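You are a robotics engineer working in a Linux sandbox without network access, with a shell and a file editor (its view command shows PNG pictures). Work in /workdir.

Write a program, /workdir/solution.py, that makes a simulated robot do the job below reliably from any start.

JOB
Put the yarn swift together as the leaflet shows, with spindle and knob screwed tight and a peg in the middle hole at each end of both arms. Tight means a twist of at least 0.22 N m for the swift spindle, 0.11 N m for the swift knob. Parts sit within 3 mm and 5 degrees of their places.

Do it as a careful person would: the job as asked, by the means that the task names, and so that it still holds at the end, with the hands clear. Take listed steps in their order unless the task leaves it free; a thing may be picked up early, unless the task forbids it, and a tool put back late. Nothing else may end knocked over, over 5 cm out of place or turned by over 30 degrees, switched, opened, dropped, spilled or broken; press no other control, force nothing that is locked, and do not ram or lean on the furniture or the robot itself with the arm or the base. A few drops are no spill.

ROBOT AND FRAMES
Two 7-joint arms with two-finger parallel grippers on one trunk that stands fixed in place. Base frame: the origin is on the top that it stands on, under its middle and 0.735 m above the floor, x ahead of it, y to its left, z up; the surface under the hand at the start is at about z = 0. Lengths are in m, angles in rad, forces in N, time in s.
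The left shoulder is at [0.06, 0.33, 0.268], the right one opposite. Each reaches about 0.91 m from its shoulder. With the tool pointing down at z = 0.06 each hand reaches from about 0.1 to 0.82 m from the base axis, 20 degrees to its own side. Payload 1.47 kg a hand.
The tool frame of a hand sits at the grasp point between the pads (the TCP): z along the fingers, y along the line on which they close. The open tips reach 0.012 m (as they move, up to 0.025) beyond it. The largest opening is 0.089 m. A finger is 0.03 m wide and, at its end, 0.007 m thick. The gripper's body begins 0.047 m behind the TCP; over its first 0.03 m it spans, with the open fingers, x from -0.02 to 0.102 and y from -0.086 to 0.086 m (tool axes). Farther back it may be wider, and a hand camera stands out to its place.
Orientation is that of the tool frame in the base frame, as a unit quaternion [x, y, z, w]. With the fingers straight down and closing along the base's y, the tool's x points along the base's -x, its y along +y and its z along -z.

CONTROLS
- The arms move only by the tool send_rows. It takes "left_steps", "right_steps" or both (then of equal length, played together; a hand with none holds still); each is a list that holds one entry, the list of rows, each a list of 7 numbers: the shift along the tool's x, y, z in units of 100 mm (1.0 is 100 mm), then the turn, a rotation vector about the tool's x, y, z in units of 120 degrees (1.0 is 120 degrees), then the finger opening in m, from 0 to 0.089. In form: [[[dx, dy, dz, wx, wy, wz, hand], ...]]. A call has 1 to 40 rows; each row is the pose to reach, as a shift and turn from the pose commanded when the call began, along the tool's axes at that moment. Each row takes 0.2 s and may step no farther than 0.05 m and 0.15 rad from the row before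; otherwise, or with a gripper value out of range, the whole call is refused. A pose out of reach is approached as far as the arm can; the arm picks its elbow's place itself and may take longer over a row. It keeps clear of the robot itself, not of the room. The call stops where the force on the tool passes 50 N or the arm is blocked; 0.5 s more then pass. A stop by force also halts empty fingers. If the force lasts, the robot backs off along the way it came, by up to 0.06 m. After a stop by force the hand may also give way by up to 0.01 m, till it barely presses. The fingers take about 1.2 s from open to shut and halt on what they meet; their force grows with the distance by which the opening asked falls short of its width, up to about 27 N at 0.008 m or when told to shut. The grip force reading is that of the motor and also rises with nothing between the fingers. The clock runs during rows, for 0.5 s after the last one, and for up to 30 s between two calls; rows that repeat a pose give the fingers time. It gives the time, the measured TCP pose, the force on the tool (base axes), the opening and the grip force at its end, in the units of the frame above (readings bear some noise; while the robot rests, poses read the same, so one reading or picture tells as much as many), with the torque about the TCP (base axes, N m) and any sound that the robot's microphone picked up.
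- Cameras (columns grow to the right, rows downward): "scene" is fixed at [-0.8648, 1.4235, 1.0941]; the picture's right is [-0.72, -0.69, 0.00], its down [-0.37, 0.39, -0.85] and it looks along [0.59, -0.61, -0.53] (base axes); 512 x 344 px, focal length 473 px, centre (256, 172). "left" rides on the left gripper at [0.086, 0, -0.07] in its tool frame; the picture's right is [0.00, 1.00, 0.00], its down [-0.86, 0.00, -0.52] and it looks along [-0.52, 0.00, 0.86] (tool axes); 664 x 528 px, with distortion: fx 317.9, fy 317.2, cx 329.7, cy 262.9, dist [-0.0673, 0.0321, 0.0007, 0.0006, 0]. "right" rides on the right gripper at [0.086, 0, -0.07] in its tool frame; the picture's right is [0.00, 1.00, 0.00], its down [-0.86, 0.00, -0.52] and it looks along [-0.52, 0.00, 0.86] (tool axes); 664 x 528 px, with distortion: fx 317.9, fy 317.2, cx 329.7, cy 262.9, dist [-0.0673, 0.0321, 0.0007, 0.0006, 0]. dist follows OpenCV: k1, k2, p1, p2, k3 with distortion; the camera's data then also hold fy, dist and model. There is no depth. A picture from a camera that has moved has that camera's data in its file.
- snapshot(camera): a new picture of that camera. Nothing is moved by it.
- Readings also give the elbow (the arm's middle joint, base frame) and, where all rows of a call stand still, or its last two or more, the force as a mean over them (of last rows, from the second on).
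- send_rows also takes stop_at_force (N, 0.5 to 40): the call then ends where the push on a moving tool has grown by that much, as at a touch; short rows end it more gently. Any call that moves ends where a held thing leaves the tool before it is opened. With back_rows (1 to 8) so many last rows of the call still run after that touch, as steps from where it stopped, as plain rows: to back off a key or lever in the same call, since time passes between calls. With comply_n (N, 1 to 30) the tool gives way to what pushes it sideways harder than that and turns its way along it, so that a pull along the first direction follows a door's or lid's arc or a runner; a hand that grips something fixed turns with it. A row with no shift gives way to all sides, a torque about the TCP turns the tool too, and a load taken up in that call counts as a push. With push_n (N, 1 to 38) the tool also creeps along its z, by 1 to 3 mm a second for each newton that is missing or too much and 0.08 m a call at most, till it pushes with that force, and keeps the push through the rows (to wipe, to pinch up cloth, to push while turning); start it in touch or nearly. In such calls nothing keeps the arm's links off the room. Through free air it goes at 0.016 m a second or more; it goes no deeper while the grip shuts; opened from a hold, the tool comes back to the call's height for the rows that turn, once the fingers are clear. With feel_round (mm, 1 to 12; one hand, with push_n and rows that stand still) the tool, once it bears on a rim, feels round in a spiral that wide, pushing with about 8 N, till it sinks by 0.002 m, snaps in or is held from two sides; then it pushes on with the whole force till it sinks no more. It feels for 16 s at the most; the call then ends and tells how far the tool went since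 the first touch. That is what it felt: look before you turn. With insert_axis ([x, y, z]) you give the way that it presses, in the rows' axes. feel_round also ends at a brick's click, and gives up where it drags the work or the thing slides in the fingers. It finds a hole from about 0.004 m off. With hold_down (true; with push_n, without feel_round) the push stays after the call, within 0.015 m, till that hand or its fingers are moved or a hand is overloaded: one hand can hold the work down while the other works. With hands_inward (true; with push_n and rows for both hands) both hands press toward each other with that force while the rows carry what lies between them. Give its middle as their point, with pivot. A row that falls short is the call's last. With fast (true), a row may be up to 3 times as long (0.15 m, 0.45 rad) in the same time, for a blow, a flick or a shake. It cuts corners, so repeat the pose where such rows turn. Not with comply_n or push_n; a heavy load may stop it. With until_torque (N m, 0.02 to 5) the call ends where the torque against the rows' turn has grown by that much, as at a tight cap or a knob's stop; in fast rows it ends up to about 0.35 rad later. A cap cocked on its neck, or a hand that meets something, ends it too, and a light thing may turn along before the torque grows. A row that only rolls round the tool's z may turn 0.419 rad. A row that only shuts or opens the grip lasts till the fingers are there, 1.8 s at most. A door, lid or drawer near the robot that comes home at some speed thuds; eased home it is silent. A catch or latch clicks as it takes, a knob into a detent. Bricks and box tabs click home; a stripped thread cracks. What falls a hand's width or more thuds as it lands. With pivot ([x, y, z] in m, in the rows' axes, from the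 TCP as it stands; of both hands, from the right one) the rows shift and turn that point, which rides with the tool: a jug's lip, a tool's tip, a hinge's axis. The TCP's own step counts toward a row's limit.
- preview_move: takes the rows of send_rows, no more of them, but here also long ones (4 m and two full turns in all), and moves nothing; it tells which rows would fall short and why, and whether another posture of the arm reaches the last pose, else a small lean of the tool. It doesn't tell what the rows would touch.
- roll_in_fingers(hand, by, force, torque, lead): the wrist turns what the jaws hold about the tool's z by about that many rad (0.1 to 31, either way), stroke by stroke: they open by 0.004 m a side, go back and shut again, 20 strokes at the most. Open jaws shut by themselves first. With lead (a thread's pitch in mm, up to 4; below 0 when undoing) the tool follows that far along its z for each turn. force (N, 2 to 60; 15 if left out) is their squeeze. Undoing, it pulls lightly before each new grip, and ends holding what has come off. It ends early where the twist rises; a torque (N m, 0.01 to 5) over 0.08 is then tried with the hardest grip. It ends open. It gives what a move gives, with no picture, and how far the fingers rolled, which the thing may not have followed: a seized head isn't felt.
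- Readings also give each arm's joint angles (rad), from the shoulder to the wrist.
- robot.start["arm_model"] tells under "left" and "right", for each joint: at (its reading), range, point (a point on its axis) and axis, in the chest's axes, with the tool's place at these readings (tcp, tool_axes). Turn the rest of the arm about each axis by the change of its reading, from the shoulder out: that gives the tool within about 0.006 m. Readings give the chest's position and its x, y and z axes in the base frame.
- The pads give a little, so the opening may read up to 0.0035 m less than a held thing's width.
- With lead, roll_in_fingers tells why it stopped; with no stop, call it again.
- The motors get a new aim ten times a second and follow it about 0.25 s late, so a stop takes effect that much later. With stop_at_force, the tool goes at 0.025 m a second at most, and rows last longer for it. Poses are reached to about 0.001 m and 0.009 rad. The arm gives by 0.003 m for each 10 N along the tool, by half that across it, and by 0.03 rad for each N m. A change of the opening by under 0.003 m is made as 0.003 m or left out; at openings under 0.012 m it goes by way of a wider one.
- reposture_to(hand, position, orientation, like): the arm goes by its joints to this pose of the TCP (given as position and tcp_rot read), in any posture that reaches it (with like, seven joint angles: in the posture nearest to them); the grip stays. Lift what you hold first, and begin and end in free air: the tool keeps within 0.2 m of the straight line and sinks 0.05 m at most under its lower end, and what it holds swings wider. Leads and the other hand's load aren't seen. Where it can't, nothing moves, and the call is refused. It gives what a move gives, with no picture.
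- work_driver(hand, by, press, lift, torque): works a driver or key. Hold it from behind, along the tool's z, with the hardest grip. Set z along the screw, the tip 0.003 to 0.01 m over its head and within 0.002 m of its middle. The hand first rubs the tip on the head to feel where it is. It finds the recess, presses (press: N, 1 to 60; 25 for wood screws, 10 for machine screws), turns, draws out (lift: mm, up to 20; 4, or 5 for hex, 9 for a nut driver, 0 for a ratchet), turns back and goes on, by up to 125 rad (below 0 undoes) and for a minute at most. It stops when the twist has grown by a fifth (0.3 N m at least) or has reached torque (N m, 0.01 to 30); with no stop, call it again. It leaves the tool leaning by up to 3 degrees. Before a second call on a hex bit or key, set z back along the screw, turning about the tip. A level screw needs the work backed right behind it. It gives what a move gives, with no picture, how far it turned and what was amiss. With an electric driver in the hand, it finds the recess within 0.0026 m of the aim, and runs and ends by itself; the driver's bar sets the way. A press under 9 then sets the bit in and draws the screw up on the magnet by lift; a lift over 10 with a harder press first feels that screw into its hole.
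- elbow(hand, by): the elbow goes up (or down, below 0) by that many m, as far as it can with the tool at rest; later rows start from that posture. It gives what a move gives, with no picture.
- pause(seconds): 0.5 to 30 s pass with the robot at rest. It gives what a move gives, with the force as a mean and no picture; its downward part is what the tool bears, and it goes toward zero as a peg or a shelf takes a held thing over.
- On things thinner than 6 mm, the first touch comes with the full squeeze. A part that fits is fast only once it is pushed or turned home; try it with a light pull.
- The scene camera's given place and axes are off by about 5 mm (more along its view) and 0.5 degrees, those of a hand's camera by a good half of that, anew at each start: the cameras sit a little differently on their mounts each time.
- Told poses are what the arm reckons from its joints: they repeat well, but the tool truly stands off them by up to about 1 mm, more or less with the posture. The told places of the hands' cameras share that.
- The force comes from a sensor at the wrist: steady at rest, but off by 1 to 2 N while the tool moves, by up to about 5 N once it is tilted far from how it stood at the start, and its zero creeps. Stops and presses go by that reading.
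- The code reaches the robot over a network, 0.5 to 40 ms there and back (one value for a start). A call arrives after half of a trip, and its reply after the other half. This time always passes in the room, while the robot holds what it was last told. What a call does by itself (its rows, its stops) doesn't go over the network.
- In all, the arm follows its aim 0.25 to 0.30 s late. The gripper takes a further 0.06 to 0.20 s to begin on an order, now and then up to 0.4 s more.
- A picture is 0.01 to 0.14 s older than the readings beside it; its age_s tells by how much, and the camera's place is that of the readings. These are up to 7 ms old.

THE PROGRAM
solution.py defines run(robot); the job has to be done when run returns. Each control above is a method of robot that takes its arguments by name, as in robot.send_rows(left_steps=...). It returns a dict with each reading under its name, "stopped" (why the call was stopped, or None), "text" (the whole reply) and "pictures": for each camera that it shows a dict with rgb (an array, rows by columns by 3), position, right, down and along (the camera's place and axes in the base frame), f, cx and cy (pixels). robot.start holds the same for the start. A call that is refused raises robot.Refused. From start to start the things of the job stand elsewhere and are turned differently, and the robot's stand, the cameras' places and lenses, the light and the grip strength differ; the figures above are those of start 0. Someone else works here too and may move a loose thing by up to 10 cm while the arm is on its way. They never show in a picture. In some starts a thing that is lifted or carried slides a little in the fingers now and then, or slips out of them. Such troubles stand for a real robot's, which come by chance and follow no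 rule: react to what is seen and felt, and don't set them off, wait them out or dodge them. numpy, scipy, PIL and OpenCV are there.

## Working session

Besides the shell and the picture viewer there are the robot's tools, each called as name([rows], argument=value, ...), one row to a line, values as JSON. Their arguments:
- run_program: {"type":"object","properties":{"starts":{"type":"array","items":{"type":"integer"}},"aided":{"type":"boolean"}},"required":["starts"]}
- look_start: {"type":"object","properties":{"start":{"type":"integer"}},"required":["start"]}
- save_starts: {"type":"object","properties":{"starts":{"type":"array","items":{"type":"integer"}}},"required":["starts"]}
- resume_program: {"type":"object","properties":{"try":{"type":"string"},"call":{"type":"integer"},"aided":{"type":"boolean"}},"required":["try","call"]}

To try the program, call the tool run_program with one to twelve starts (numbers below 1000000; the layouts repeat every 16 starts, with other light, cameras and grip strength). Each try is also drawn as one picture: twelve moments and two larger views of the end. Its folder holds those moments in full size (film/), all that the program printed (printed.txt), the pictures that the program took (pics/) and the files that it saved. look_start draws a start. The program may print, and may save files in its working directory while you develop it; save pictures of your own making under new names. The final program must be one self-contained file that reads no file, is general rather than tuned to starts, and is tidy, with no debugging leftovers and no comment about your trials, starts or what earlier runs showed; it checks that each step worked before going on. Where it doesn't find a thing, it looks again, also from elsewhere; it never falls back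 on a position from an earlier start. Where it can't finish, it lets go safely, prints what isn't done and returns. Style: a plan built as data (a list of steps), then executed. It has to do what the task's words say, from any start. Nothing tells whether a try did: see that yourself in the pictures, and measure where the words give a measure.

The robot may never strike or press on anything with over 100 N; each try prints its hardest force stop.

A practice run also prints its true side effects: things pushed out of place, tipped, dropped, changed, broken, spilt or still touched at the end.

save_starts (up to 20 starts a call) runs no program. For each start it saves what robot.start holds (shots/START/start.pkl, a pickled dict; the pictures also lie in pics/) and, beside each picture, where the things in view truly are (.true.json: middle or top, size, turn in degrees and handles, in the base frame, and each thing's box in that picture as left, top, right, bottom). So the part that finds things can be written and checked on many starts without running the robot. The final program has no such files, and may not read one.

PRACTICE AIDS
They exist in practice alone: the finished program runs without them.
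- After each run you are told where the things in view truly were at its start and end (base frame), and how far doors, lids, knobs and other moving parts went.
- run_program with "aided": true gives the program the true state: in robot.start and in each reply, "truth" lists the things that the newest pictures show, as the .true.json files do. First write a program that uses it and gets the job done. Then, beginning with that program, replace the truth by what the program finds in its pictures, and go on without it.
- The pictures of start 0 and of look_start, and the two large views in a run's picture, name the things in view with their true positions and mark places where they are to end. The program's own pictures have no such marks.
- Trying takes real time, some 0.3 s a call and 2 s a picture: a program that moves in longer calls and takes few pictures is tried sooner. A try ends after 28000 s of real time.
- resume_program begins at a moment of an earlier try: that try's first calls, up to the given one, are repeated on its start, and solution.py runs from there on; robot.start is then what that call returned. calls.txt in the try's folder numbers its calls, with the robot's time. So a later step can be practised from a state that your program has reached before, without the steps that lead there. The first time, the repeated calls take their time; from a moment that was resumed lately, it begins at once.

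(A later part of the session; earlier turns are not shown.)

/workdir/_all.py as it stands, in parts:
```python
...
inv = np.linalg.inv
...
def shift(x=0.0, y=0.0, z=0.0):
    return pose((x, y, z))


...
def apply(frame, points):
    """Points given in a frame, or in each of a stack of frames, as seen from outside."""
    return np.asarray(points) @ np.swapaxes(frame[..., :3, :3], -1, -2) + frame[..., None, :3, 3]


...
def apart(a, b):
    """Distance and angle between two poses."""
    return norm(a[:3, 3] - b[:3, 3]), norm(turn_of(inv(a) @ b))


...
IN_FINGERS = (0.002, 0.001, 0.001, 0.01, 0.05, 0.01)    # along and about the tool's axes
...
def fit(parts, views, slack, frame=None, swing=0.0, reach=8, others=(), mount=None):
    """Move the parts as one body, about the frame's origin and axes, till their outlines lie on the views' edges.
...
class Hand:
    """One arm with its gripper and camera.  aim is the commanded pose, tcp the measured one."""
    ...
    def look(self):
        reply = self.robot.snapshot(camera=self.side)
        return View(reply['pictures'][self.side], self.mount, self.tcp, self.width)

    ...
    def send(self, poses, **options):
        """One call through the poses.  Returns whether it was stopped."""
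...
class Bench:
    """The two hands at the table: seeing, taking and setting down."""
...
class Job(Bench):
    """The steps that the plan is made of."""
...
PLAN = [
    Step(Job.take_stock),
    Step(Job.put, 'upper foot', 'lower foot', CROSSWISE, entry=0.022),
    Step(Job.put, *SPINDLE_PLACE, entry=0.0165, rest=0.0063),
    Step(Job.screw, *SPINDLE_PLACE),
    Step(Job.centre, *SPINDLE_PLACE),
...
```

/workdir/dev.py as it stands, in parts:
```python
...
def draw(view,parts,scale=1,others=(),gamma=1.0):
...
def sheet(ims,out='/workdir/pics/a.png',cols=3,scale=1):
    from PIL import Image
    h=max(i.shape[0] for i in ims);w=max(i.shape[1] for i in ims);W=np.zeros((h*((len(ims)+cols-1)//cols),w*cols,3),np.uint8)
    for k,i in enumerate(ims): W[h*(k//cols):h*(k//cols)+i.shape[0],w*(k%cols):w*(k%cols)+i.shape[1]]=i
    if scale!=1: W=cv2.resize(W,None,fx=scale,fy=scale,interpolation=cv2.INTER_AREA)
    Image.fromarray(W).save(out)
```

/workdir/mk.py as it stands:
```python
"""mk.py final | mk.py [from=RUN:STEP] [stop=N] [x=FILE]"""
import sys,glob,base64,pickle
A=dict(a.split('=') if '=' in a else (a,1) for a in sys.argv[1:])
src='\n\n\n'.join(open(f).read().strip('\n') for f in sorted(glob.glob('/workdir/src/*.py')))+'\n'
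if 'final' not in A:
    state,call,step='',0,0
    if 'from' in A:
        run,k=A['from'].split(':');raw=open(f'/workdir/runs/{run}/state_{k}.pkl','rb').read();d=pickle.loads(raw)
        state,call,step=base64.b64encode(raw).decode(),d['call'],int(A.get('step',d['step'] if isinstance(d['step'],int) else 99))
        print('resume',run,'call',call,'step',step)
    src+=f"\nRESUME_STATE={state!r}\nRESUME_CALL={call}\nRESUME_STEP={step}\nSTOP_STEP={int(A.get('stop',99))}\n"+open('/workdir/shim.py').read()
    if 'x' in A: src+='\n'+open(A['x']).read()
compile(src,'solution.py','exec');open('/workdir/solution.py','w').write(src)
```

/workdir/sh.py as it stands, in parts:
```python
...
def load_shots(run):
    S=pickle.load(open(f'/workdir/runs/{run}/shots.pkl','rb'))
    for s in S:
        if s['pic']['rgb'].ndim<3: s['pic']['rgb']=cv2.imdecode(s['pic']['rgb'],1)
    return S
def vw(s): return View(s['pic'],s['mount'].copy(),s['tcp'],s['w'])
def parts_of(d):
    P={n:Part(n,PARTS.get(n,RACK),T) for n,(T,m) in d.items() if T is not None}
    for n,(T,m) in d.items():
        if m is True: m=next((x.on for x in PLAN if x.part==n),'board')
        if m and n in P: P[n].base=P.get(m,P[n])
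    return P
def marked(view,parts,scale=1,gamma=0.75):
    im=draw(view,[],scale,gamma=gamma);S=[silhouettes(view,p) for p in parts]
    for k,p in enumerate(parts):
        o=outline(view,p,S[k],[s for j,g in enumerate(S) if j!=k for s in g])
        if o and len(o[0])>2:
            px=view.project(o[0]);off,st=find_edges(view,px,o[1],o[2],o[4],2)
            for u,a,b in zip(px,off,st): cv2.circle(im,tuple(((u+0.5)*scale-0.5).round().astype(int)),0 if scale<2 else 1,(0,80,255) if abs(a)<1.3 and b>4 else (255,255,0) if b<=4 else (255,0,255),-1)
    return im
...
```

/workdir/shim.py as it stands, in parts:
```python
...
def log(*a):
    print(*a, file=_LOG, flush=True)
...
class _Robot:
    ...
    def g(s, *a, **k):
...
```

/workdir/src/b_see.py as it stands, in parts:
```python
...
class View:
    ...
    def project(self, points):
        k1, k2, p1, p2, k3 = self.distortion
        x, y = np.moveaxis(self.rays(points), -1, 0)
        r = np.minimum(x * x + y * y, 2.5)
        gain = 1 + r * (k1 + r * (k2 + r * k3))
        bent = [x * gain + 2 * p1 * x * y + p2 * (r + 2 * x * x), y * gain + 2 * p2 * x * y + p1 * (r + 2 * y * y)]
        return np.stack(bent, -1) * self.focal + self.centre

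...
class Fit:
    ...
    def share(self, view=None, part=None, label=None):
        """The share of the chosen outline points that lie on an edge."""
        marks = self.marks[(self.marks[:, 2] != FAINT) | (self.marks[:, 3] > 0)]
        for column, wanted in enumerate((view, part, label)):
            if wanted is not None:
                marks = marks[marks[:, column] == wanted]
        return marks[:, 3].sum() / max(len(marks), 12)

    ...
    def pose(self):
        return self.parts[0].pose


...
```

```bash
cd /workdir && grep -n "=== STEP" runs/020_start20/log.txt | tr '\n' ' '; grep -n "=== STEP" runs/020_start18/log.txt | tr '\n' ' '; echo; for r in 16 17 18 19 20 23 24 25 28 29 30 31; do echo == $r; grep -h "slip_in" runs/020_start$r/log.txt | cut -c1-100; done
```

```text
1:=== STEP 0 call 0 67:=== STEP 1 call 47 99:=== STEP 2 call 69 133:=== STEP 2r1 call 96 168:=== STEP 3 call 120 220:=== STEP 4 call 164 251:=== STEP 5 call 189 302:=== STEP 6 call 225 342:=== STEP 7 call 252 382:=== STEP 8 call 278 437:=== STEP 9 call 315 496:=== STEP 10 call 354 555:=== STEP 11 call 400 577:=== STEP 12 call 412 615:=== STEP 13 call 433 655:=== STEP 14 call 455 694:=== STEP 15 call 475 745:=== STEP 15r1 call 512 771:=== STEP 15r2 call 530 780:=== STEP 15r3 call 534 786:=== STEP 17 call 536 1:=== STEP 0 call 0 67:=== STEP 1 call 47 100:=== STEP 2 call 70 133:=== STEP 3 call 92 181:=== STEP 4 call 132 210:=== STEP 5 call 155 244:=== STEP 6 call 177 281:=== STEP 7 call 201 323:=== STEP 8 call 229 364:=== STEP 9 call 255 411:=== STEP 10 call 285 471:=== STEP 11 call 332 497:=== STEP 12 call 348 544:=== STEP 13 call 376 590:=== STEP 14 call 402 637:=== STEP 15 call 428 704:=== STEP 15r1 call 477 772:=== STEP 15r2 call 526 816:=== STEP 15r3 call 561 821:=== STEP 17 call 562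 
== 16
== 17
== 18
    slip_in (False, 'over floor 6.3', 'free', array([-0.2, -0.2, -0.4])) 0.0s
    slip_in (True, 'over floor 0.1', 'free', array([-0.5, -0.1, -0.6])) 0.0s
    slip_in (False, 'over floor 3.9', 'free', array([-0.2, -0.2, -0.7])) 0.0s
    slip_in (True, 'over floor -0.5', 'free', array([-0.2, -0.1, -0.5])) 0.0s
    slip_in (False, 'over floor 5.3', 'free', array([ 0.4, -0.1, -0.5])) 0.0s
    slip_in (True, 'over floor -0.1', 'free', array([ 0.5, -0.2, -0.6])) 0.0s
    slip_in (False, 'over floor 15.1', 'free', array([ 0.1, -0.1, -0.5])) 0.0s
    slip_in (False, 'over floor 0.0', 'free', array([ 0.2,  0.1, -0.7])) 0.0s
    slip_in (False, 'over floor -0.2', 'free', array([ 0. ,  0.1, -0.9])) 0.0s
    slip_in (False, 'over floor -0.1', 'free', array([ 0. , -0.3, -0.6])) 0.0s
    slip_in (False, 'over floor 15.9', 'free', array([ 0. , -0.1, -0.4])) 0.0s
    slip_in (False, 'over floor -0.5', 'free', array([ 0.3, -0.3, -0.5])) 0.0s
    slip_in (False, 'over floor -0.7', 'free', array([ 0.1,  0. , -0.8])) 0.0s
    slip_in (False, 'over floor 15.1', 'free', array([ 0. , -0.1, -0.9])) 0.0s
    slip_in (False, 'over floor 13.8', 'free', array([ 0.2,  0. , -0.9])) 0.0s
    slip_in (False, 'over floor 14.3', 'free', array([-0.3,  0.2, -0.9])) 0.0s
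== 19
    slip_in (True, 'over floor 0.1', 'free', array([-0.2,  0.2,  0.5])) 0.0s
    slip_in (True, 'over floor 0.0', 'free', array([0. , 0.1, 0. ])) 0.0s
    slip_in (True, 'over floor 0.4', 'free', array([-0.3,  0.2,  0.1])) 0.0s
    slip_in (True, 'over floor -0.1', 'free', array([-0.5,  0.1,  0.7])) 0.0s
== 20
    slip_in (True, 'over floor -0.1', 'free', array([-0.5,  0.1, -0.4])) 0.0s
    slip_in (True, 'over floor 0.3', 'free', array([-0.2, -0.5, -0.5])) 0.0s
    slip_in (True, 'over floor 0.3', 'free', array([-0.3, -0.2, -0.4])) 0.0s
    slip_in (False, 'over floor 1.9', 'free', array([-0.7, -0.3, -0.7])) 0.0s
    slip_in (True, 'over floor -0.6', 'free', array([-0.3,  0. , -0.5])) 0.0s
== 23
== 24
    slip_in (True, 'over floor 0.1', 'free', array([ 0.2, -0.4,  0.6])) 0.0s
    slip_in (True, 'over floor 0.1', 'free', array([ 0.1,  0. , -0.1])) 0.0s
    slip_in (False, 'over floor 18.8', 'free', array([ 0.3, -0.5,  0.7])) 0.0s
    slip_in (False, 'over floor 18.1', 'free', array([ 0.5, -0.4,  0.4])) 0.0s
    slip_in (False, 'over floor 17.3', 'free', array([ 0.4, -0.4,  0.4])) 0.0s
    slip_in (False, 'over floor 16.8', 'free', array([ 0.3, -0.3,  0.6])) 0.0s
    slip_in (False, 'over floor 16.3', 'free', array([ 0.3, -0.5,  0.4])) 0.0s
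    slip_in (False, 'over floor 1.0', 'free', array([-0.4, -0.1, -0.2])) 0.0s
    slip_in (False, 'over floor 0.2', 'free', array([-0.5, -0.2, -0.4])) 0.0s
    slip_in (False, 'over floor 0.0', 'free', array([-0.4,  0. , -0.3])) 0.0s
    slip_in (False, 'over floor 15.6', 'free', array([-0.5,  0.1, -0.5])) 0.0s
    slip_in (False, 'over floor 14.0', 'free', array([-0.2,  0.1, -0.3])) 0.0s
    slip_in (False, 'over floor -0.4', 'free', array([-0.3, -0.1, -0.4])) 0.0s
    slip_in (True, 'over floor 0.1', 'free', array([-0.4, -0.1, -0.6])) 0.0s
    slip_in (False, 'over floor 4.6', 'free', array([-0.5,  0.7, -1.3])) 0.0s
    slip_in (False, 'over floor 4.5', 'free', array([-0.4,  0.8, -1.4])) 0.0s
    slip_in (True, 'over floor 0.1', 'free', array([-0.7,  0.8, -1.5])) 0.0s
== 25
== 28
== 29
== 30
    slip_in (True, 'over floor -0.3', 'free', array([ 0. ,  0. , -0.1])) 0.0s
    slip_in (True, 'over floor 0.5', 'free', array([-0.2, -0.2, -0.2])) 0.0s
    slip_in (True, 'over floor -0.5', 'free', array([ 0.3, -0.4, -1.3])) 0.0s
    slip_in (True, 'over floor 0.4', 'free', array([ 0. , -0.3,  0.3])) 0.0s
== 31
```

```bash
cd /workdir && cat > x21.py <<'E'
ATTEMPTS = 1
WATCH = [False]
def watch(J, hand):
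    R = J.left.robot
    hand.look()
    seen = {(x['name'], tuple(x['centre'])): x for x in R.truth or []}
    R.snapshot(camera='scene')
    seen.update({(x['name'], tuple(x['centre'])): x for x in R.truth or []})
    log('   W', ' | '.join('%s %s y%.0f t%.0f' % (x['name'].split()[-1], (np.array(x['centre']) * 1000).round().astype(int).tolist(), x['yaw'], x['tilt'])
                           for x in sorted(seen.values(), key=lambda x: (x['name'], x['centre'])) if any(k in x['name'] for k in ('peg', 'arm', 'lower swift')) and 'rack' not in x['name']))
_send = Hand.send
def _wsend(s, *a, **k):
    r = _send(s, *a, **k)
    if WATCH[0]: watch(JOB, s)
    return r
Hand.send = _wsend
_slip = Job.slip_in
def slip_in(s, hand, *a):
    WATCH[0] = True; watch(s, hand)
    return _slip(s, hand, *a)
for _s in PLAN:
    if _s.enter.__name__ == 'slip_in': _s.enter = slip_in
_ip = Bench.in_place
def in_place(s, *a):
    WATCH[0] = False
    return _ip(s, *a)
Bench.in_place = in_place
Job.withdraw = lambda s: None
E
python mk.py from=020_start19:15 step=17 stop=18 x=x21.py
```

```text
resume 020_start19 call 449 step 17
```

resume_program(try="020_start19", call=449, aided=true)

```text
start 19: the program ran to its end; ended at 1010 s after 28 calls; force stops 0; side effects: swift peg1 is still touched; picture: runs/021_start19/film.png
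truly, at the start (base frame, m): upper swift foot middle [0.298, 0.387, 0.018], turned -85.0 degrees; bearing ring middle [0.199, 0.237, 0.013], turned -158.0 degrees; bearing ring middle [0.185, 0.288, 0.011], turned -176.0 degrees; swift arm middle [0.455, 0.195, 0.018], turned -90.0 degrees; swift arm middle [0.455, -0.295, 0.018], turned -90.0 degrees; swift peg middle [0.34, -0.31, 0.062], turned -90.0 degrees; swift peg middle [0.34, -0.358, 0.062], turned -90.0 degrees; swift peg middle [0.34, -0.406, 0.062], turned -90.0 degrees; swift peg middle [0.34, -0.454, 0.062], turned -90.0 degrees; swift spindle middle [0.28, 0.114, 0.026], turned -1.0 degrees; swift knob middle [0.26, -0.351, 0.021], turned 46.0 degrees; yarn swift leaflet middle [0.61, -0.085, 0.133], turned -88.0 degrees; lower swift foot middle [0.34, -0.05, 0.02], turned -90.0 degrees; green work board middle [0.34, -0.05, 0.014], turned -90.0 degrees
truly, at the end (base frame, m): upper swift foot middle [0.348, -0.052, 0.02], turned 0.0 degrees; bearing ring middle [0.348, -0.053, 0.085], turned -156.0 degrees; swift arm middle [0.348, -0.053, 0.072], turned -89.0 degrees; swift arm middle [0.347, -0.053, 0.072], turned -179.0 degrees; swift peg middle [0.501, 0.01, 0.01], turned -178.0 degrees; swift peg middle [0.195, -0.058, 0.166], turned -3.0 degrees; swift peg middle [0.326, 0.375, 0.019], turned 1.0 degrees; swift peg middle [0.282, -0.177, 0.019], turned 86.0 degrees; swift spindle middle [0.348, -0.053, 0.057], turned -102.0 degrees; swift knob middle [0.348, -0.053, 0.102], turned 135.0 degrees; lower swift foot middle [0.348, -0.053, 0.02], turned -91.0 degrees; green work board middle [0.34, -0.05, 0.014], turned -90.0 degrees; yarn swift leaflet middle [0.61, -0.085, 0.133], turned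 -88.0 degrees
put peg 4: the swift is not seen where it stood
Not done: put peg 4
calls 477 shots 8 sim 1010 cpu 23
```

```bash
cd /workdir; cut -c1-400 runs/021_start19/log.txt | tail -42
```

```text
=== STEP 17 call 449
=== put peg 4
    first_in_reach to the peg 4: R [0.28, -0.1, 0.11, -3.04, 0.0, 0.0] c0.50 0.038  0.0s
      #451 982s send r n18  [ 340.5 -356.9  159.2] w33.6 F [-0.4  0.2  0.5] T [-0.03 -0.05  0.  ] 
      #452 983s send r n1  [ 340.5 -356.9  159.1] w37.6 F [-0.5  0.   0.5] T [ 0.   -0.06  0.  ] 
      #453 shot 0 right
    locate ('peg 4', 'q0.93', '(341.1 -358.3 27.0 y-1.4 t0.0)', 'err [ 1.1 -0.3 -0.2] true [0.34, -0.358, 0.062] y-90 t0') 0.2s
    first_in_reach to the peg 4: R [0.28, -0.1, 0.11, -3.04, 0.0, 0.0] c0.02 0.038  0.0s
      #455 986s send r n3  [ 341.3 -358.7  159.2] w37.6 F [-0.2  0.3  0.6] T [-0.05 -0.02  0.  ] 
      #456 989s send r n13 {'stop_at_force': 5} [ 341.2 -359.2  109.9] w37.6 F [-0.1 -0.1  0.3] T [0.02 0.   0.  ] 
      #457 shot 1 right
      #458 990s send r n1  [ 341.2 -359.2  109.8] w19.6 F [-0.4  0.3  0.4] T [-0.04 -0.04  0.  ] 
    close_on ('peg 4', 'sh0.92', '(342.0 -358.4 26.9 y-1.4 t0.0)', 'err [ 2.   0.6 -0.4] true [0.34, -0.359, 0.062] y-90 t1', 'grip', '(0.5 -0.0 82.9 y1.6 t179.8)') 0.1s
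      #459 992s send r n6  [ 341.1 -359.3  130.3] w19.6 F [-0.6  0.1  0.2] T [-0.02 -0.08 -0.01] 
    first_in_reach to the place of the peg 4: R [0.31, 1.12, 0.16, -2.62, 0.0, -0.0] c0.18   0.1s
      #461 997s send r n22  [195.  -55.5 209.4] w19.6 F [-0.4  0.3  0.6] T [-0.06 -0.05  0.  ] 
      #462 998s send r n1  [194.1 -55.  210.7] w19.6 F [-0.5  0.2  0. ] T [-0.03 -0.06 -0.01] 
      #463 shot 2 right
    sight_load ('sh0.66 q0.66', 'grip', '(-0.6 -0.8 82.6 y1.6 t179.5)', 'err [0.6 0.9 0.8] true [0.193, -0.056, 0.162] y3 t1') 0.6s
    sight_swift ('sh0.83', [('lower foot', '0.65', '(338.8 -49.6 9.0 y91.0 t0.0)'), ('lower arm', '0.87', '(338.8 -49.6 63.4 y92.3 t0.0)'), ('upper arm', '0.87', '(338.8 -49.6 63.4 y2.1 t0.0)')], 'err [-0.2  0.4 -0. ] true [0.339, -0.05, 0.02] y-89 t0') 1.1s
      #464 1001s send r n5  [193.9 -54.3 184.3] w19.6 F [-0.3  0.   0.2] T [ 0.   -0.03 -0.01] 
      #465 shot 3 right
   W foot [339, -50, 20] y-89 t0 | arm [338, -50, 72] y-178 t180 | arm [339, -50, 72] y-88 t0 | peg [193, -55, 136] y3 t1 | peg [333, 95, 115] y-71 t0 | peg [345, -194, 115] y-52 t0 | peg [483, -45, 115] y5 t0
      #467 1006s send r n23 {'stop_at_force': 2.5} [194.7 -54.5 164.1] w19.2 F [0.4 0.1 0.3] T [-0.02 -0.06  0.  ] stopped in row 23 (right hand): TOUCH
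      #468 shot 4 right
   W foot [343, -51, 20] y-89 t0 | foot [343, -51, 21] y-89 t0 | arm [343, -52, 73] y-178 t179 | arm [343, -51, 72] y-88 t2 | arm [343, -51, 73] y-178 t179 | peg [196, -56, 119] y-3 t3 | peg [282, -177, 19] y86 t90 | peg [338, 93, 115] y-31 t1 | peg [340, 95, 119] y-32 t3 | peg [487, -44, 115] y-8 t2 | peg [492, -43, 119] y-10 t7
    slip_in (False, 'over floor 0.1', 'free', array([-0.5,  0.2,  0. ])) 0.1s
      #470 1008s send r n9  [194.  -54.4 189.8] w19.2 F [-0.3  0.1  0.4] T [-0.02 -0.03 -0.01] heard: thud
      #471 shot 5 right
   W foot [348, -53, 20] y-91 t0 | arm [347, -53, 72] y-179 t178 | arm [347, -52, 72] y-89 t2 | peg [195, -58, 146] y-3 t3 | peg [282, -177, 19] y86 t90 | peg [326, 375, 19] y1 t90 | peg [500, -36, 134] y-18 t15 | peg [504, -29, 131] y-18 t25
    first_in_reach to the place of the peg 4: R [0.31, 1.12, 0.16, -2.62, -0.0, -0.01] c0.02   0.0s
      #474 1010s send r n5  [194.  -54.6 210. ] w19.2 F [-0.1  0.3 -0.2] T [-0.05 -0.01  0.  ] 
      #475 shot 6 right
   W foot [348, -53, 20] y-91 t0 | arm [347, -53, 72] y-179 t179 | arm [348, -53, 72] y-89 t0 | peg [195, -58, 166] y-3 t3 | peg [282, -177, 19] y86 t90 | peg [326, 375, 19] y1 t90 | peg [501, 10, 10] y-178 t90
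      #477 shot 7 right
    sight_load ('sh0.68 q0.68', 'grip', '(-6.2 1.4 81.1 y1.4 t177.5)', 'err [ 0.4 -1.  -2.4] true [0.195, -0.058, 0.166] y-3 t3') 0.6s
  ! sight_swift the swift is not seen where it stood
  !! the swift is not seen where it stood
=== STEP 18 call 477
```

```bash
cd /workdir && cat > xw.py <<'E'
ATTEMPTS = 1
def watch(J, hand, scene=True):
    R = J.left.robot
    hand.look()
    seen = {(x['name'], tuple(x['centre'])): x for x in R.truth or []}
    if scene:
        R.snapshot(camera='scene')
        seen.update({(x['name'], tuple(x['centre'])): x for x in R.truth or []})
    log('   W', ' | '.join('%s %s y%.0f t%.0f' % (x['name'].split()[-1], (np.array(x['centre']) * 1000).round().astype(int).tolist(), x['yaw'], x['tilt'])
                           for x in sorted(seen.values(), key=lambda x: (x['name'], x['centre'])) if any(k in x['name'] for k in ('peg', 'arm', 'lower swift', 'ring', 'knob')) and 'rack' not in x['name']))
    return seen
Job.withdraw = lambda s: None
class Done(Exception): pass
def use(f):
    for _s in PLAN:
        if _s.enter.__name__ == 'slip_in': _s.enter = f
E
cat xw.py > x22.py; cat >> x22.py <<'E'
def slip_in(s, hand, floor, free):
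    log('floor', floor)
    watch(s, hand)
    for k in range(24):
        hand.send([shift(z=-0.001) @ hand.aim])
        seen = watch(s, hand)
        if any('peg' in x['name'] and x['tilt'] > 20 for x in seen.values()) or hand.aim[2, 3] < floor - 0.002: break
    raise Done
use(slip_in)
E
python mk.py from=020_start19:15 step=17 stop=18 x=x22.py
```

```text
resume 020_start19 call 449 step 17
```

resume_program(try="020_start19", call=449, aided=true)

```text
start 19: the program ran to its end; ended at 1012 s after 62 calls; force stops 0; side effects: swift peg1 is still touched; picture: runs/022_start19/film.png
truly, at the start (base frame, m): upper swift foot middle [0.298, 0.387, 0.018], turned -85.0 degrees; bearing ring middle [0.199, 0.237, 0.013], turned -158.0 degrees; bearing ring middle [0.185, 0.288, 0.011], turned -176.0 degrees; swift arm middle [0.455, 0.195, 0.018], turned -90.0 degrees; swift arm middle [0.455, -0.295, 0.018], turned -90.0 degrees; swift peg middle [0.34, -0.31, 0.062], turned -90.0 degrees; swift peg middle [0.34, -0.358, 0.062], turned -90.0 degrees; swift peg middle [0.34, -0.406, 0.062], turned -90.0 degrees; swift peg middle [0.34, -0.454, 0.062], turned -90.0 degrees; swift spindle middle [0.28, 0.114, 0.026], turned -1.0 degrees; swift knob middle [0.26, -0.351, 0.021], turned 46.0 degrees; yarn swift leaflet middle [0.61, -0.085, 0.133], turned -88.0 degrees; lower swift foot middle [0.34, -0.05, 0.02], turned -90.0 degrees; green work board middle [0.34, -0.05, 0.014], turned -90.0 degrees
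truly, at the end (base frame, m): upper swift foot middle [0.339, -0.05, 0.02], turned 1.0 degrees; bearing ring middle [0.338, -0.05, 0.085], turned -174.0 degrees; swift arm middle [0.339, -0.05, 0.072], turned -88.0 degrees; swift arm middle [0.339, -0.05, 0.072], turned -178.0 degrees; swift peg middle [0.39, 0.01, 0.028], turned 85.0 degrees; swift peg middle [0.194, -0.055, 0.121], turned 4.0 degrees; swift peg middle [0.333, 0.095, 0.115], turned -71.0 degrees; swift peg middle [0.345, -0.194, 0.115], turned -52.0 degrees; swift spindle middle [0.339, -0.05, 0.057], turned -100.0 degrees; swift knob middle [0.339, -0.05, 0.102], turned 136.0 degrees; lower swift foot middle [0.339, -0.05, 0.02], turned -89.0 degrees; green work board middle [0.34, -0.05, 0.014], turned -90.0 degrees; yarn swift leaflet middle [0.61, -0.085, 0.133], turned -88.0 degrees
py", line 1730, in run
    _run(R); checkpoint(n)
    ~~~~^^^
  File "solution.py", line 1588, in run
    left_over = list(itertools.dropwhile(job.carry_out, PLAN))
  File "solution.py", line 1517, in carry_out
    step.action(self, step)
    ~~~~~~~~~~~^^^^^^^^^^^^
  File "solution.py", line 1714, in a
    try: act(job, step)
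         ~~~^^^^^^^^^^^
  File "solution.py", line 1290, in put
    self.insert(hand, step)
    ~~~~~~~~~~~^^^^^^^^^^^^
  File "solution.py", line 1334, in insert
    if step.enter(self, hand, goal[2, 3] + step.rest, free_force):
       ~~~~~~~~~~^^^^^^^^^^^^^^^^^^^^^^^^^^^^^^^^^^^^^^^^^^^^^^^^
  File "solution.py", line 1761, in slip_in
    raise Done
<run_path>.Done

calls 511 shots 19 sim 1012 cpu 4
```

```bash
cd /workdir; grep -A200 "^floor" runs/022_start19/log.txt | grep -v shot | sed 's/  */ /g; s/, /,/g' | cut -c1-330
```

```text
floor 0.1634526723844354
 W ring [339,-50,85] y-174 t0 | foot [339,-50,20] y-89 t0 | arm [338,-50,72] y-178 t180 | arm [339,-50,72] y-88 t0 | knob [339,-50,102] y136 t0 | peg [194,-55,136] y4 t1 | peg [333,95,115] y-71 t0 | peg [345,-194,115] y-52 t0 | peg [483,-45,115] y5 t0
 #467 1001s send r n1 [193.9 -54.9 182.9] w19.6 F [-0.1 0.2 0.3] T [-0.03 -0.01 0. ] 
 W ring [339,-50,85] y-174 t0 | foot [339,-50,20] y-89 t0 | arm [338,-50,72] y-178 t180 | arm [339,-50,72] y-88 t0 | knob [339,-50,102] y136 t0 | peg [194,-55,135] y4 t0 | peg [333,95,115] y-71 t0 | peg [345,-194,115] y-52 t0 | peg [483,-45,115] y5 t0
 #470 1002s send r n1 [193.8 -54.8 181.4] w19.6 F [-0.4 0.2 0.6] T [-0.02 -0.03 -0.01] 
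 W ring [339,-50,85] y-174 t0 | foot [339,-50,20] y-89 t0 | arm [338,-50,72] y-178 t180 | arm [339,-50,72] y-88 t0 | knob [339,-50,102] y136 t0 | peg [194,-55,134] y4 t0 | peg [333,95,115] y-71 t0 | peg [345,-194,115] y-52 t0 | peg [483,-45,115] y5 t0
 #473 1003s send r n1 [194.1 -54.6 180.3] w19.6 F [-0.2 0.1 0.4] T [-0.02 -0.02 -0.01] 
 W ring [339,-50,85] y-174 t0 | foot [339,-50,20] y-89 t0 | arm [338,-50,72] y-178 t180 | arm [339,-50,72] y-88 t0 | knob [339,-50,102] y136 t0 | peg [194,-55,133] y4 t1 | peg [333,95,115] y-71 t0 | peg [345,-194,115] y-52 t0 | peg [483,-45,115] y5 t0
 #476 1004s send r n1 [194. -54.6 179.2] w19.6 F [-0.2 0.1 0.5] T [-0.01 -0.02 0. ] 
 W ring [339,-50,85] y-174 t0 | foot [339,-50,20] y-89 t0 | arm [338,-50,72] y-178 t180 | arm [339,-50,72] y-88 t0 | knob [339,-50,102] y136 t0 | peg [194,-55,131] y4 t1 | peg [333,95,115] y-71 t0 | peg [345,-194,115] y-52 t0 | peg [483,-45,115] y5 t0
 #479 1004s send r n1 [193.9 -54.5 178.2] w19.6 F [-0.3 0.1 0.3] T [-0.02 -0.03 0. ] 
 W ring [339,-50,85] y-174 t0 | foot [339,-50,20] y-89 t0 | arm [338,-50,72] y-178 t180 | arm [339,-50,72] y-88 t0 | knob [339,-50,102] y136 t0 | peg [194,-55,130] y4 t1 | peg [333,95,115] y-71 t0 | peg [345,-194,115] y-52 t0 | peg [483,-45,115] y5 t0
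 #482 1005s send r n1 [193.9 -54.5 178.3] w19.6 F [-0.1 0. 0.2] T [-0.01 0. 0. ] 
 W ring [339,-50,85] y-174 t0 | foot [339,-50,20] y-89 t0 | arm [338,-50,72] y-178 t180 | arm [339,-50,72] y-88 t0 | knob [339,-50,102] y136 t0 | peg [194,-55,130] y4 t1 | peg [333,95,115] y-71 t0 | peg [345,-194,115] y-52 t0 | peg [483,-45,115] y5 t0
 #485 1006s send r n1 [193.9 -54.7 177.2] w19.6 F [-0.7 0.2 0.7] T [-0.03 -0.05 0. ] 
 W ring [339,-50,85] y-174 t0 | foot [339,-50,20] y-89 t0 | arm [339,-50,72] y-178 t180 | knob [339,-50,102] y136 t0 | peg [194,-55,129] y4 t0 | peg [333,95,115] y-71 t0 | peg [345,-194,115] y-52 t0 | peg [483,-44,116] y5 t0
 #488 1007s send r n1 [194.1 -54.6 176. ] w19.6 F [-0.6 0.3 0.6] T [-0.04 -0.01 -0.01] 
 W ring [339,-50,85] y-174 t1 | foot [339,-50,20] y-89 t0 | arm [339,-50,72] y-178 t179 | knob [339,-50,102] y136 t0 | peg [194,-55,128] y4 t0 | peg [333,95,115] y-71 t0 | peg [345,-194,115] y-52 t0 | peg [483,-44,118] y5 t1
 #491 1008s send r n1 [193.8 -54.5 174.9] w19.6 F [-0.5 0.1 0.7] T [-0.03 -0.01 -0.01] 
 W ring [339,-50,85] y-174 t1 | foot [339,-50,20] y-89 t0 | arm [339,-50,72] y-178 t179 | knob [339,-50,102] y136 t0 | peg [194,-55,127] y4 t0 | peg [333,95,115] y-71 t0 | peg [345,-194,115] y-52 t0 | peg [482,-44,119] y5 t1
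 #494 1008s send r n1 [193.8 -54.7 173.7] w19.6 F [-0.3 0.6 0.6] T [-0.08 0.04 0. ] 
 W ring [339,-50,85] y-174 t2 | foot [339,-50,20] y-89 t0 | arm [339,-50,72] y-178 t178 | knob [339,-50,102] y136 t0 | peg [194,-55,126] y4 t0 | peg [333,95,115] y-71 t0 | peg [345,-194,115] y-52 t0 | peg [482,-44,120] y5 t2
 #497 1009s send r n1 [193.7 -54.5 172.7] w19.6 F [-0.5 0. 0.8] T [0. 0. 0.] 
 W ring [339,-50,85] y-174 t2 | foot [339,-50,20] y-89 t0 | arm [339,-50,72] y-178 t178 | knob [339,-50,102] y136 t0 | peg [194,-55,125] y4 t0 | peg [333,95,115] y-71 t0 | peg [345,-194,115] y-52 t0 | peg [482,-45,121] y5 t2
 #500 1010s send r n1 [193.8 -54.7 172. ] w19.6 F [-0.6 0.3 0.8] T [-0.04 -0.01 -0.01] 
 W ring [339,-50,86] y-174 t3 | foot [339,-50,20] y-89 t0 | arm [339,-50,72] y-88 t0 | arm [339,-50,73] y-178 t177 | knob [339,-50,102] y136 t0 | peg [194,-55,124] y4 t0 | peg [333,95,115] y-71 t0 | peg [345,-194,115] y-52 t0 | peg [481,-45,123] y5 t3
 #503 1011s send r n1 [193.7 -54.5 171. ] w19.6 F [-0.4 0. 0.8] T [0. 0.01 0. ] 
 W ring [339,-50,86] y-174 t3 | foot [339,-50,20] y-89 t0 | arm [339,-50,72] y-88 t0 | arm [339,-50,73] y-178 t177 | knob [339,-50,102] y136 t0 | peg [194,-55,123] y4 t0 | peg [333,95,115] y-71 t0 | peg [345,-194,115] y-52 t0 | peg [481,-45,124] y5 t3
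 #506 1012s send r n1 [193.7 -54.6 170.2] w19.6 F [-0.4 0. 1.3] T [0.01 0.01 0. ] 
 W ring [339,-50,86] y-174 t3 | foot [339,-50,20] y-89 t0 | arm [339,-50,72] y-88 t0 | arm [339,-50,73] y-178 t177 | knob [339,-50,102] y136 t0 | peg [194,-55,122] y4 t1 | peg [333,95,115] y-71 t0 | peg [345,-194,115] y-52 t0 | peg [481,-45,125] y5 t3
 #509 1012s send r n1 [193.6 -54.9 168.6] w19.6 F [-0.2 -0.1 0.4] T [ 0.01 -0.02 -0.01] 
 W ring [338,-50,85] y-174 t0 | foot [339,-50,20] y-89 t0 | arm [339,-50,72] y-178 t180 | knob [339,-50,102] y136 t0 | peg [194,-55,121] y4 t1 | peg [333,95,115] y-71 t0 | peg [345,-194,115] y-52 t0 | peg [390,6,28] y73 t73 | peg [390,9,28] y83 t73
Traceback (most recent call last):
 File "solution.py",line 1730,in run
 _run(R); checkpoint(n)
 ~~~~^^^
 File "solution.py",line 1588,in run
 left_over = list(itertools.dropwhile(job.carry_out,PLAN))
 File "solution.py",line 1517,in carry_out
 step.action(self,step)
 ~~~~~~~~~~~^^^^^^^^^^^^
 File "solution.py",line 1714,in a
 try: act(job,step)
 ~~~^^^^^^^^^^^
 File "solution.py",line 1290,in put
 self.insert(hand,step)
 ~~~~~~~~~~~^^^^^^^^^^^^
 File "solution.py",line 1334,in insert
 if step.enter(self,hand,goal[2,3] + step.rest,free_force):
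 ~~~~~~~~~~^^^^^^^^^^^^^^^^^^^^^^^^^^^^^^^^^^^^^^^^^^^^^^^^
 File "solution.py",line 1761,in slip_in
 raise Done
<run_path>.Done
```

```bash
cd /workdir && cat > t22.py <<'E'
from sh import *
S=load_shots(sys.argv[1]);ims=[]
for i in map(int,sys.argv[2:]):
    s=S[i];v=vw(s);im=draw(v,[],10,gamma=0.6)
    u,w=v.project(apply(s['tcp'],[(0,0,0.098)])[0]).round().astype(int)
    im=im[(w-26)*10:(w+22)*10,(u-24)*10:(u+24)*10].copy();cv2.putText(im,'%d z%.1f'%(i,s['tcp'][2,3]*1000),(5,22),0,0.7,(255,255,255),2);ims.append(im)
sheet(ims,cols=3)
E
python t22.py 022_start19 3 6 8 11 17 18
```

```text
(no output)
```

View /workdir/pics/a.png

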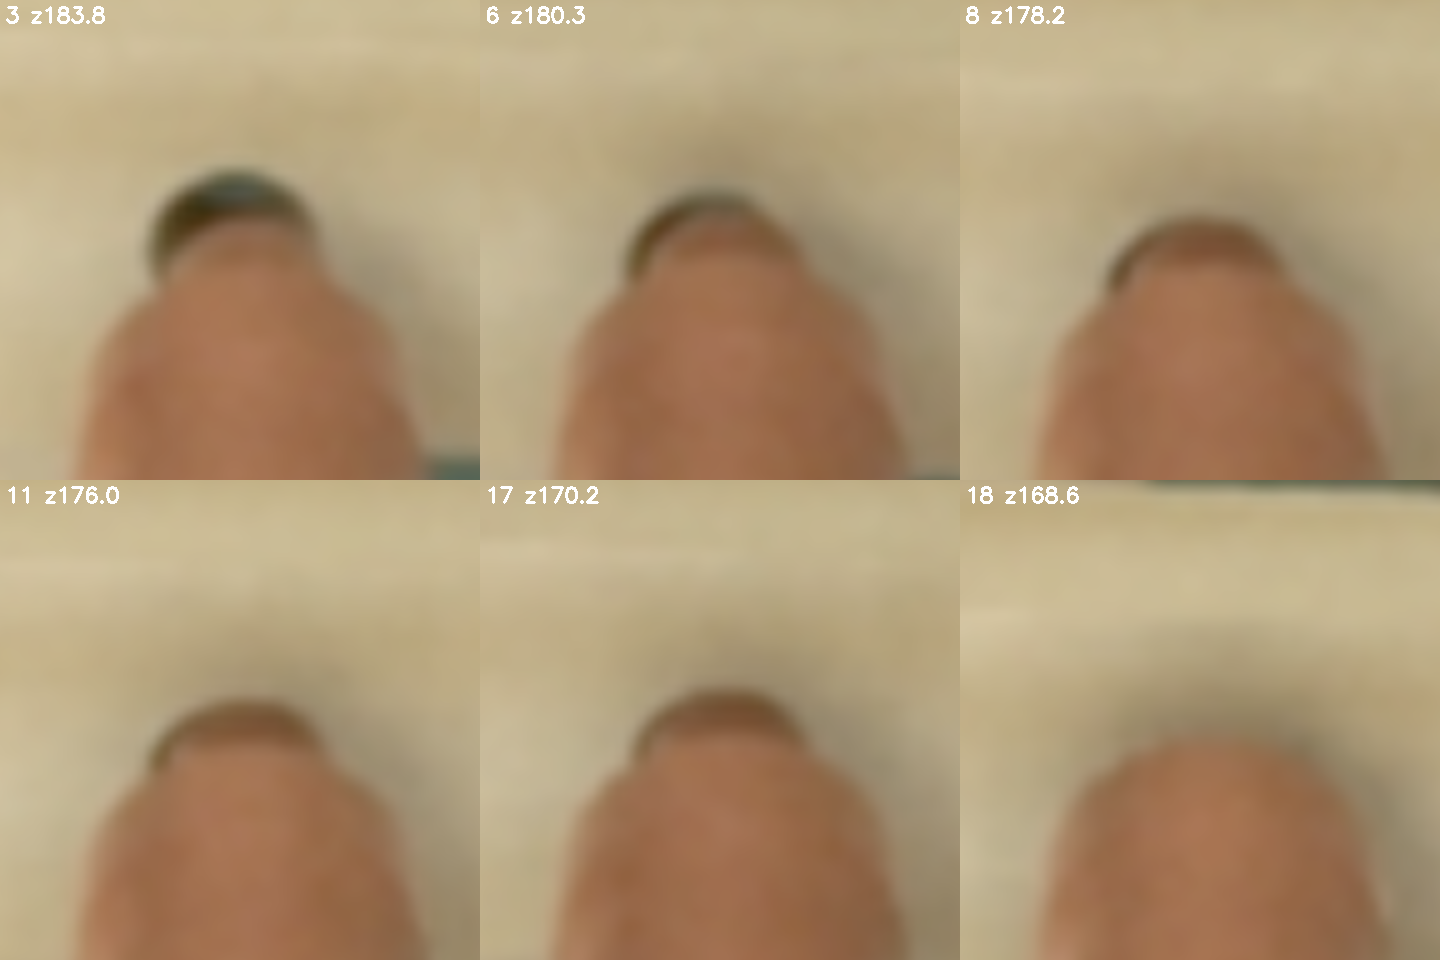

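```bash
cd /workdir && cat > t23.py <<'E'
from sh import *
S=load_shots('022_start19')
ROCK=(0.001,0.001,0.0003,0.01,0.03,0.02)
P=parts_of(S[3]['before']);arm=P['upper arm'];peg=P['peg 4'];grip=S[3]['grip']
off=shift(-0.145,0,0.018)
if apart(arm.pose@off,peg.pose)[0]>0.1: off=shift(0.145,0,0.018)
for i in range(2,19):
    s=S[i];v=vw(s);peg.pose=s['tcp']@grip;pads=s['tcp']@shift(z=0.015)
    f=fit([peg],[v],IN_FINGERS,pads,reach=6);g=inv(s['tcp'])@f.pose;tip=apply(f.pose,[(0,0,-0.016)])[0]
    peg.pose=f.pose
    a=fit([arm],[v],ROCK,reach=8,others=[p for p in P.values() if p is not arm]);hole=(a.pose@off)[:3,3]
    print(i,'z%.1f'%(s['tcp'][2,3]*1000),'peg sh%.2f'%f.share(),(g[:3,3]*1000).round(2),'arm sh%.2f'%a.share(),(hole*1000).round(2),'tip-hole',((tip-hole)*1000).round(2),['%.2f'%a.share(label=k) for k in range(1,8)])
E
python t23.py; python sh.py 022_start19 2 3 12
```

```text
2 z209.8 peg sh0.82 [-0.59  0.14 81.91] arm sh0.89 [193.68 -54.59  81.63] tip-hole [ 0.93 -0.25 30.27] ['0.00', '0.81', '1.00', '0.69', '0.00', '0.00', '0.00']
3 z183.8 peg sh0.78 [-0.2   0.3  81.93] arm sh0.78 [194.13 -54.16  82.51] tip-hole [0.24 0.31 3.37] ['0.00', '1.00', '0.67', '0.38', '0.00', '0.00', '0.00']
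4 z182.9 peg sh0.81 [ 0.11  0.23 82.11] arm sh0.75 [194.14 -54.04  82.41] tip-hole [0.24 0.32 2.39] ['0.00', '1.00', '0.50', '0.38', '0.00', '0.00', '0.00']
5 z181.4 peg sh0.77 [ 0.2   0.12 82.08] arm sh0.71 [194.12 -53.9   82.63] tip-hole [0.02 0.35 0.7 ] ['0.00', '1.00', '0.00', '0.38', '0.00', '0.00', '0.00']
6 z180.3 peg sh0.75 [ 0.26 -0.05 82.  ] arm sh0.75 [194.24 -54.03  82.5 ] tip-hole [ 0.03  0.77 -0.19] ['0.00', '1.00', '0.00', '0.38', '0.00', '0.00', '0.00']
7 z179.2 peg sh0.78 [-0.27 -0.02 81.96] arm sh0.76 [194.25 -54.1   82.8 ] tip-hole [-0.04  0.15 -1.56] ['0.00', '1.00', '0.00', '0.38', '0.00', '0.00', '0.00']
8 z178.2 peg sh0.82 [-0.18  0.15 81.95] arm sh0.77 [194.3  -54.09  82.57] tip-hole [ 0.    0.47 -2.32] ['0.00', '1.00', '0.00', '0.38', '0.00', '0.00', '0.00']
9 z178.3 peg sh0.81 [-0.32  0.03 81.86] arm sh0.76 [194.26 -54.03  82.68] tip-hole [-0.1   0.23 -2.24] ['0.00', '1.00', '0.00', '0.38', '0.00', '0.00', '0.00']
10 z177.2 peg sh0.79 [-0.28  0.09 81.91] arm sh0.76 [194.29 -54.25  81.65] tip-hole [-0.06  0.25 -2.35] ['0.00', '1.00', '0.00', '0.38', '0.00', '0.00', '0.00']
11 z176.0 peg sh0.78 [-0.26 -0.15 82.05] arm sh0.76 [194.31 -54.31  80.69] tip-hole [-0.13  0.39 -2.74] ['0.00', '1.00', '0.00', '0.38', '0.00', '0.00', '0.00']
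12 z174.9 peg sh0.81 [-0.02  0.34 81.99] arm sh0.74 [193.68 -53.22  81.4 ] tip-hole [ 0.75 -0.24 -4.48] ['0.00', '1.00', '0.00', '1.00', '0.00', '0.00', '0.00']
13 z173.7 peg sh0.87 [ 0.25 -0.05 81.95] arm sh0.75 [193.57 -52.84  80.39] tip-hole [ 0.38 -0.57 -4.63] ['0.00', '1.00', '0.00', '1.00', '0.00', '0.00', '0.00']
14 z172.7 peg sh0.85 [ 0.    0.06 81.96] arm sh0.76 [193.49 -52.82  79.59] tip-hole [ 0.53 -0.6  -4.84] ['0.00', '1.00', '0.00', '1.00', '0.00', '0.00', '0.00']
15 z172.0 peg sh0.87 [ 0.23 -0.14 82.07] arm sh0.76 [193.52 -52.82  78.89] tip-hole [ 0.36 -0.58 -4.94] ['0.00', '1.00', '0.00', '1.00', '0.00', '0.00', '0.00']
16 z171.0 peg sh0.82 [-0.16  0.2  82.01] arm sh0.76 [193.75 -53.08  77.41] tip-hole [ 0.42 -0.59 -4.41] ['0.00', '1.00', '0.00', '1.00', '0.00', '0.00', '0.00']
17 z170.2 peg sh0.85 [ 0.4   0.17 82.05] arm sh0.74 [193.74 -52.72  77.04] tip-hole [ 0.36 -0.37 -4.88] ['0.00', '1.00', '0.00', '1.00', '0.00', '0.00', '0.00']
18 z168.6 peg sh0.78 [ 0.    0.16 81.91] arm sh0.75 [194.38 -53.88  82.46] tip-hole [ -0.37   0.06 -11.76] ['0.00', '1.00', '0.00', '0.50', '0.00', '0.00', '0.00']
```

View /workdir/pics/a.png

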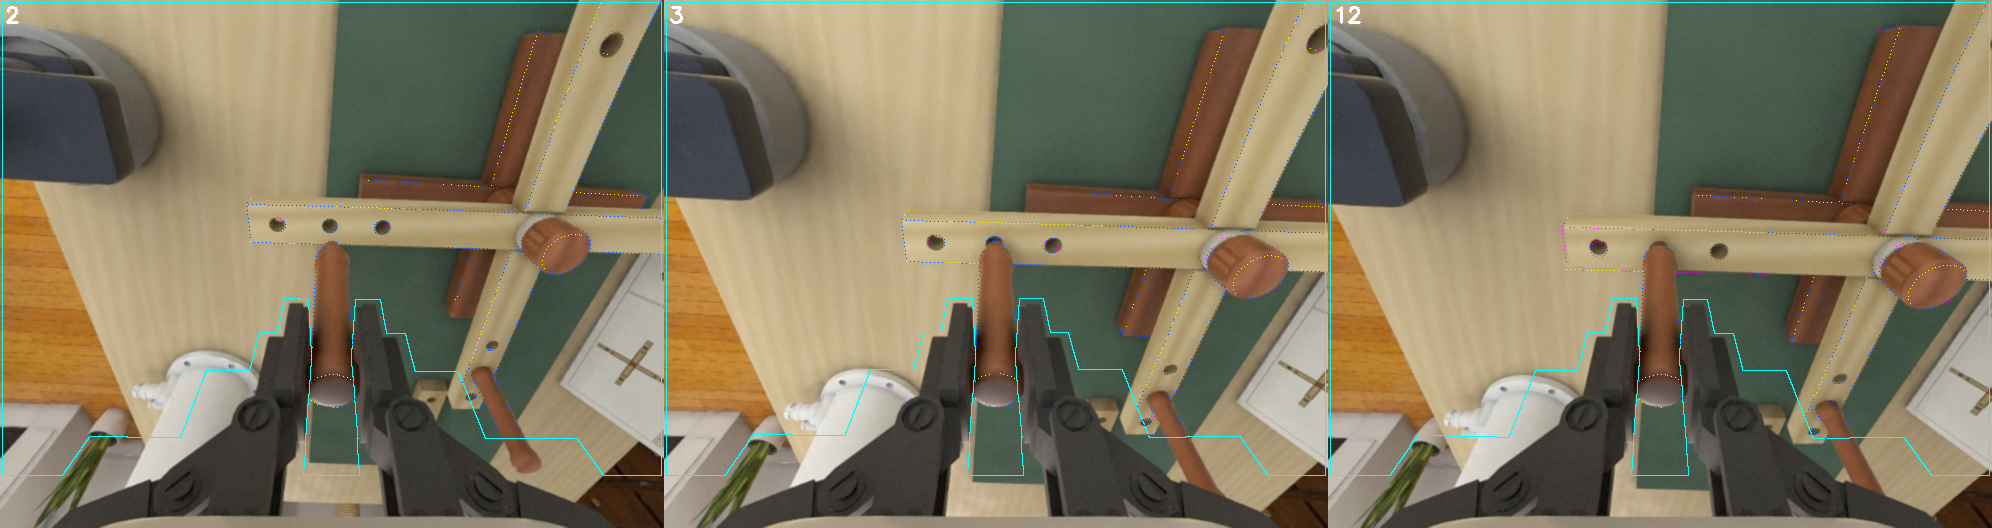

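```bash
cd /workdir && cat > t24.py <<'E'
from sh import *
S=load_shots('022_start19');ims=[]
ROCK=(0.001,0.001,0.0003,0.01,0.03,0.02)
P=parts_of(S[3]['before']);arm=P['upper arm'];peg=P['peg 4'];grip=S[3]['grip']
for i in (2,3,12):
    s=S[i];v=vw(s);peg.pose=s['tcp']@grip;pads=s['tcp']@shift(z=0.015)
    f=fit([peg],[v],IN_FINGERS,pads,reach=6);peg.pose=f.pose
    a=fit([arm],[v],ROCK,reach=8,others=[p for p in P.values() if p is not arm])
    im=marked(v,[a.parts[0],peg],8,gamma=0.7);u,w=v.project(apply(a.pose,[(-0.145 if i>99 else 0.145*np.sign(-a.pose[0,0]),0,0.018)])[0]).round().astype(int)
    ims.append(im[(w-34)*8:(w+26)*8,(u-100)*8:(u+80)*8])
sheet(ims,cols=1)
E
python t24.py
```

```text
(no output)
```

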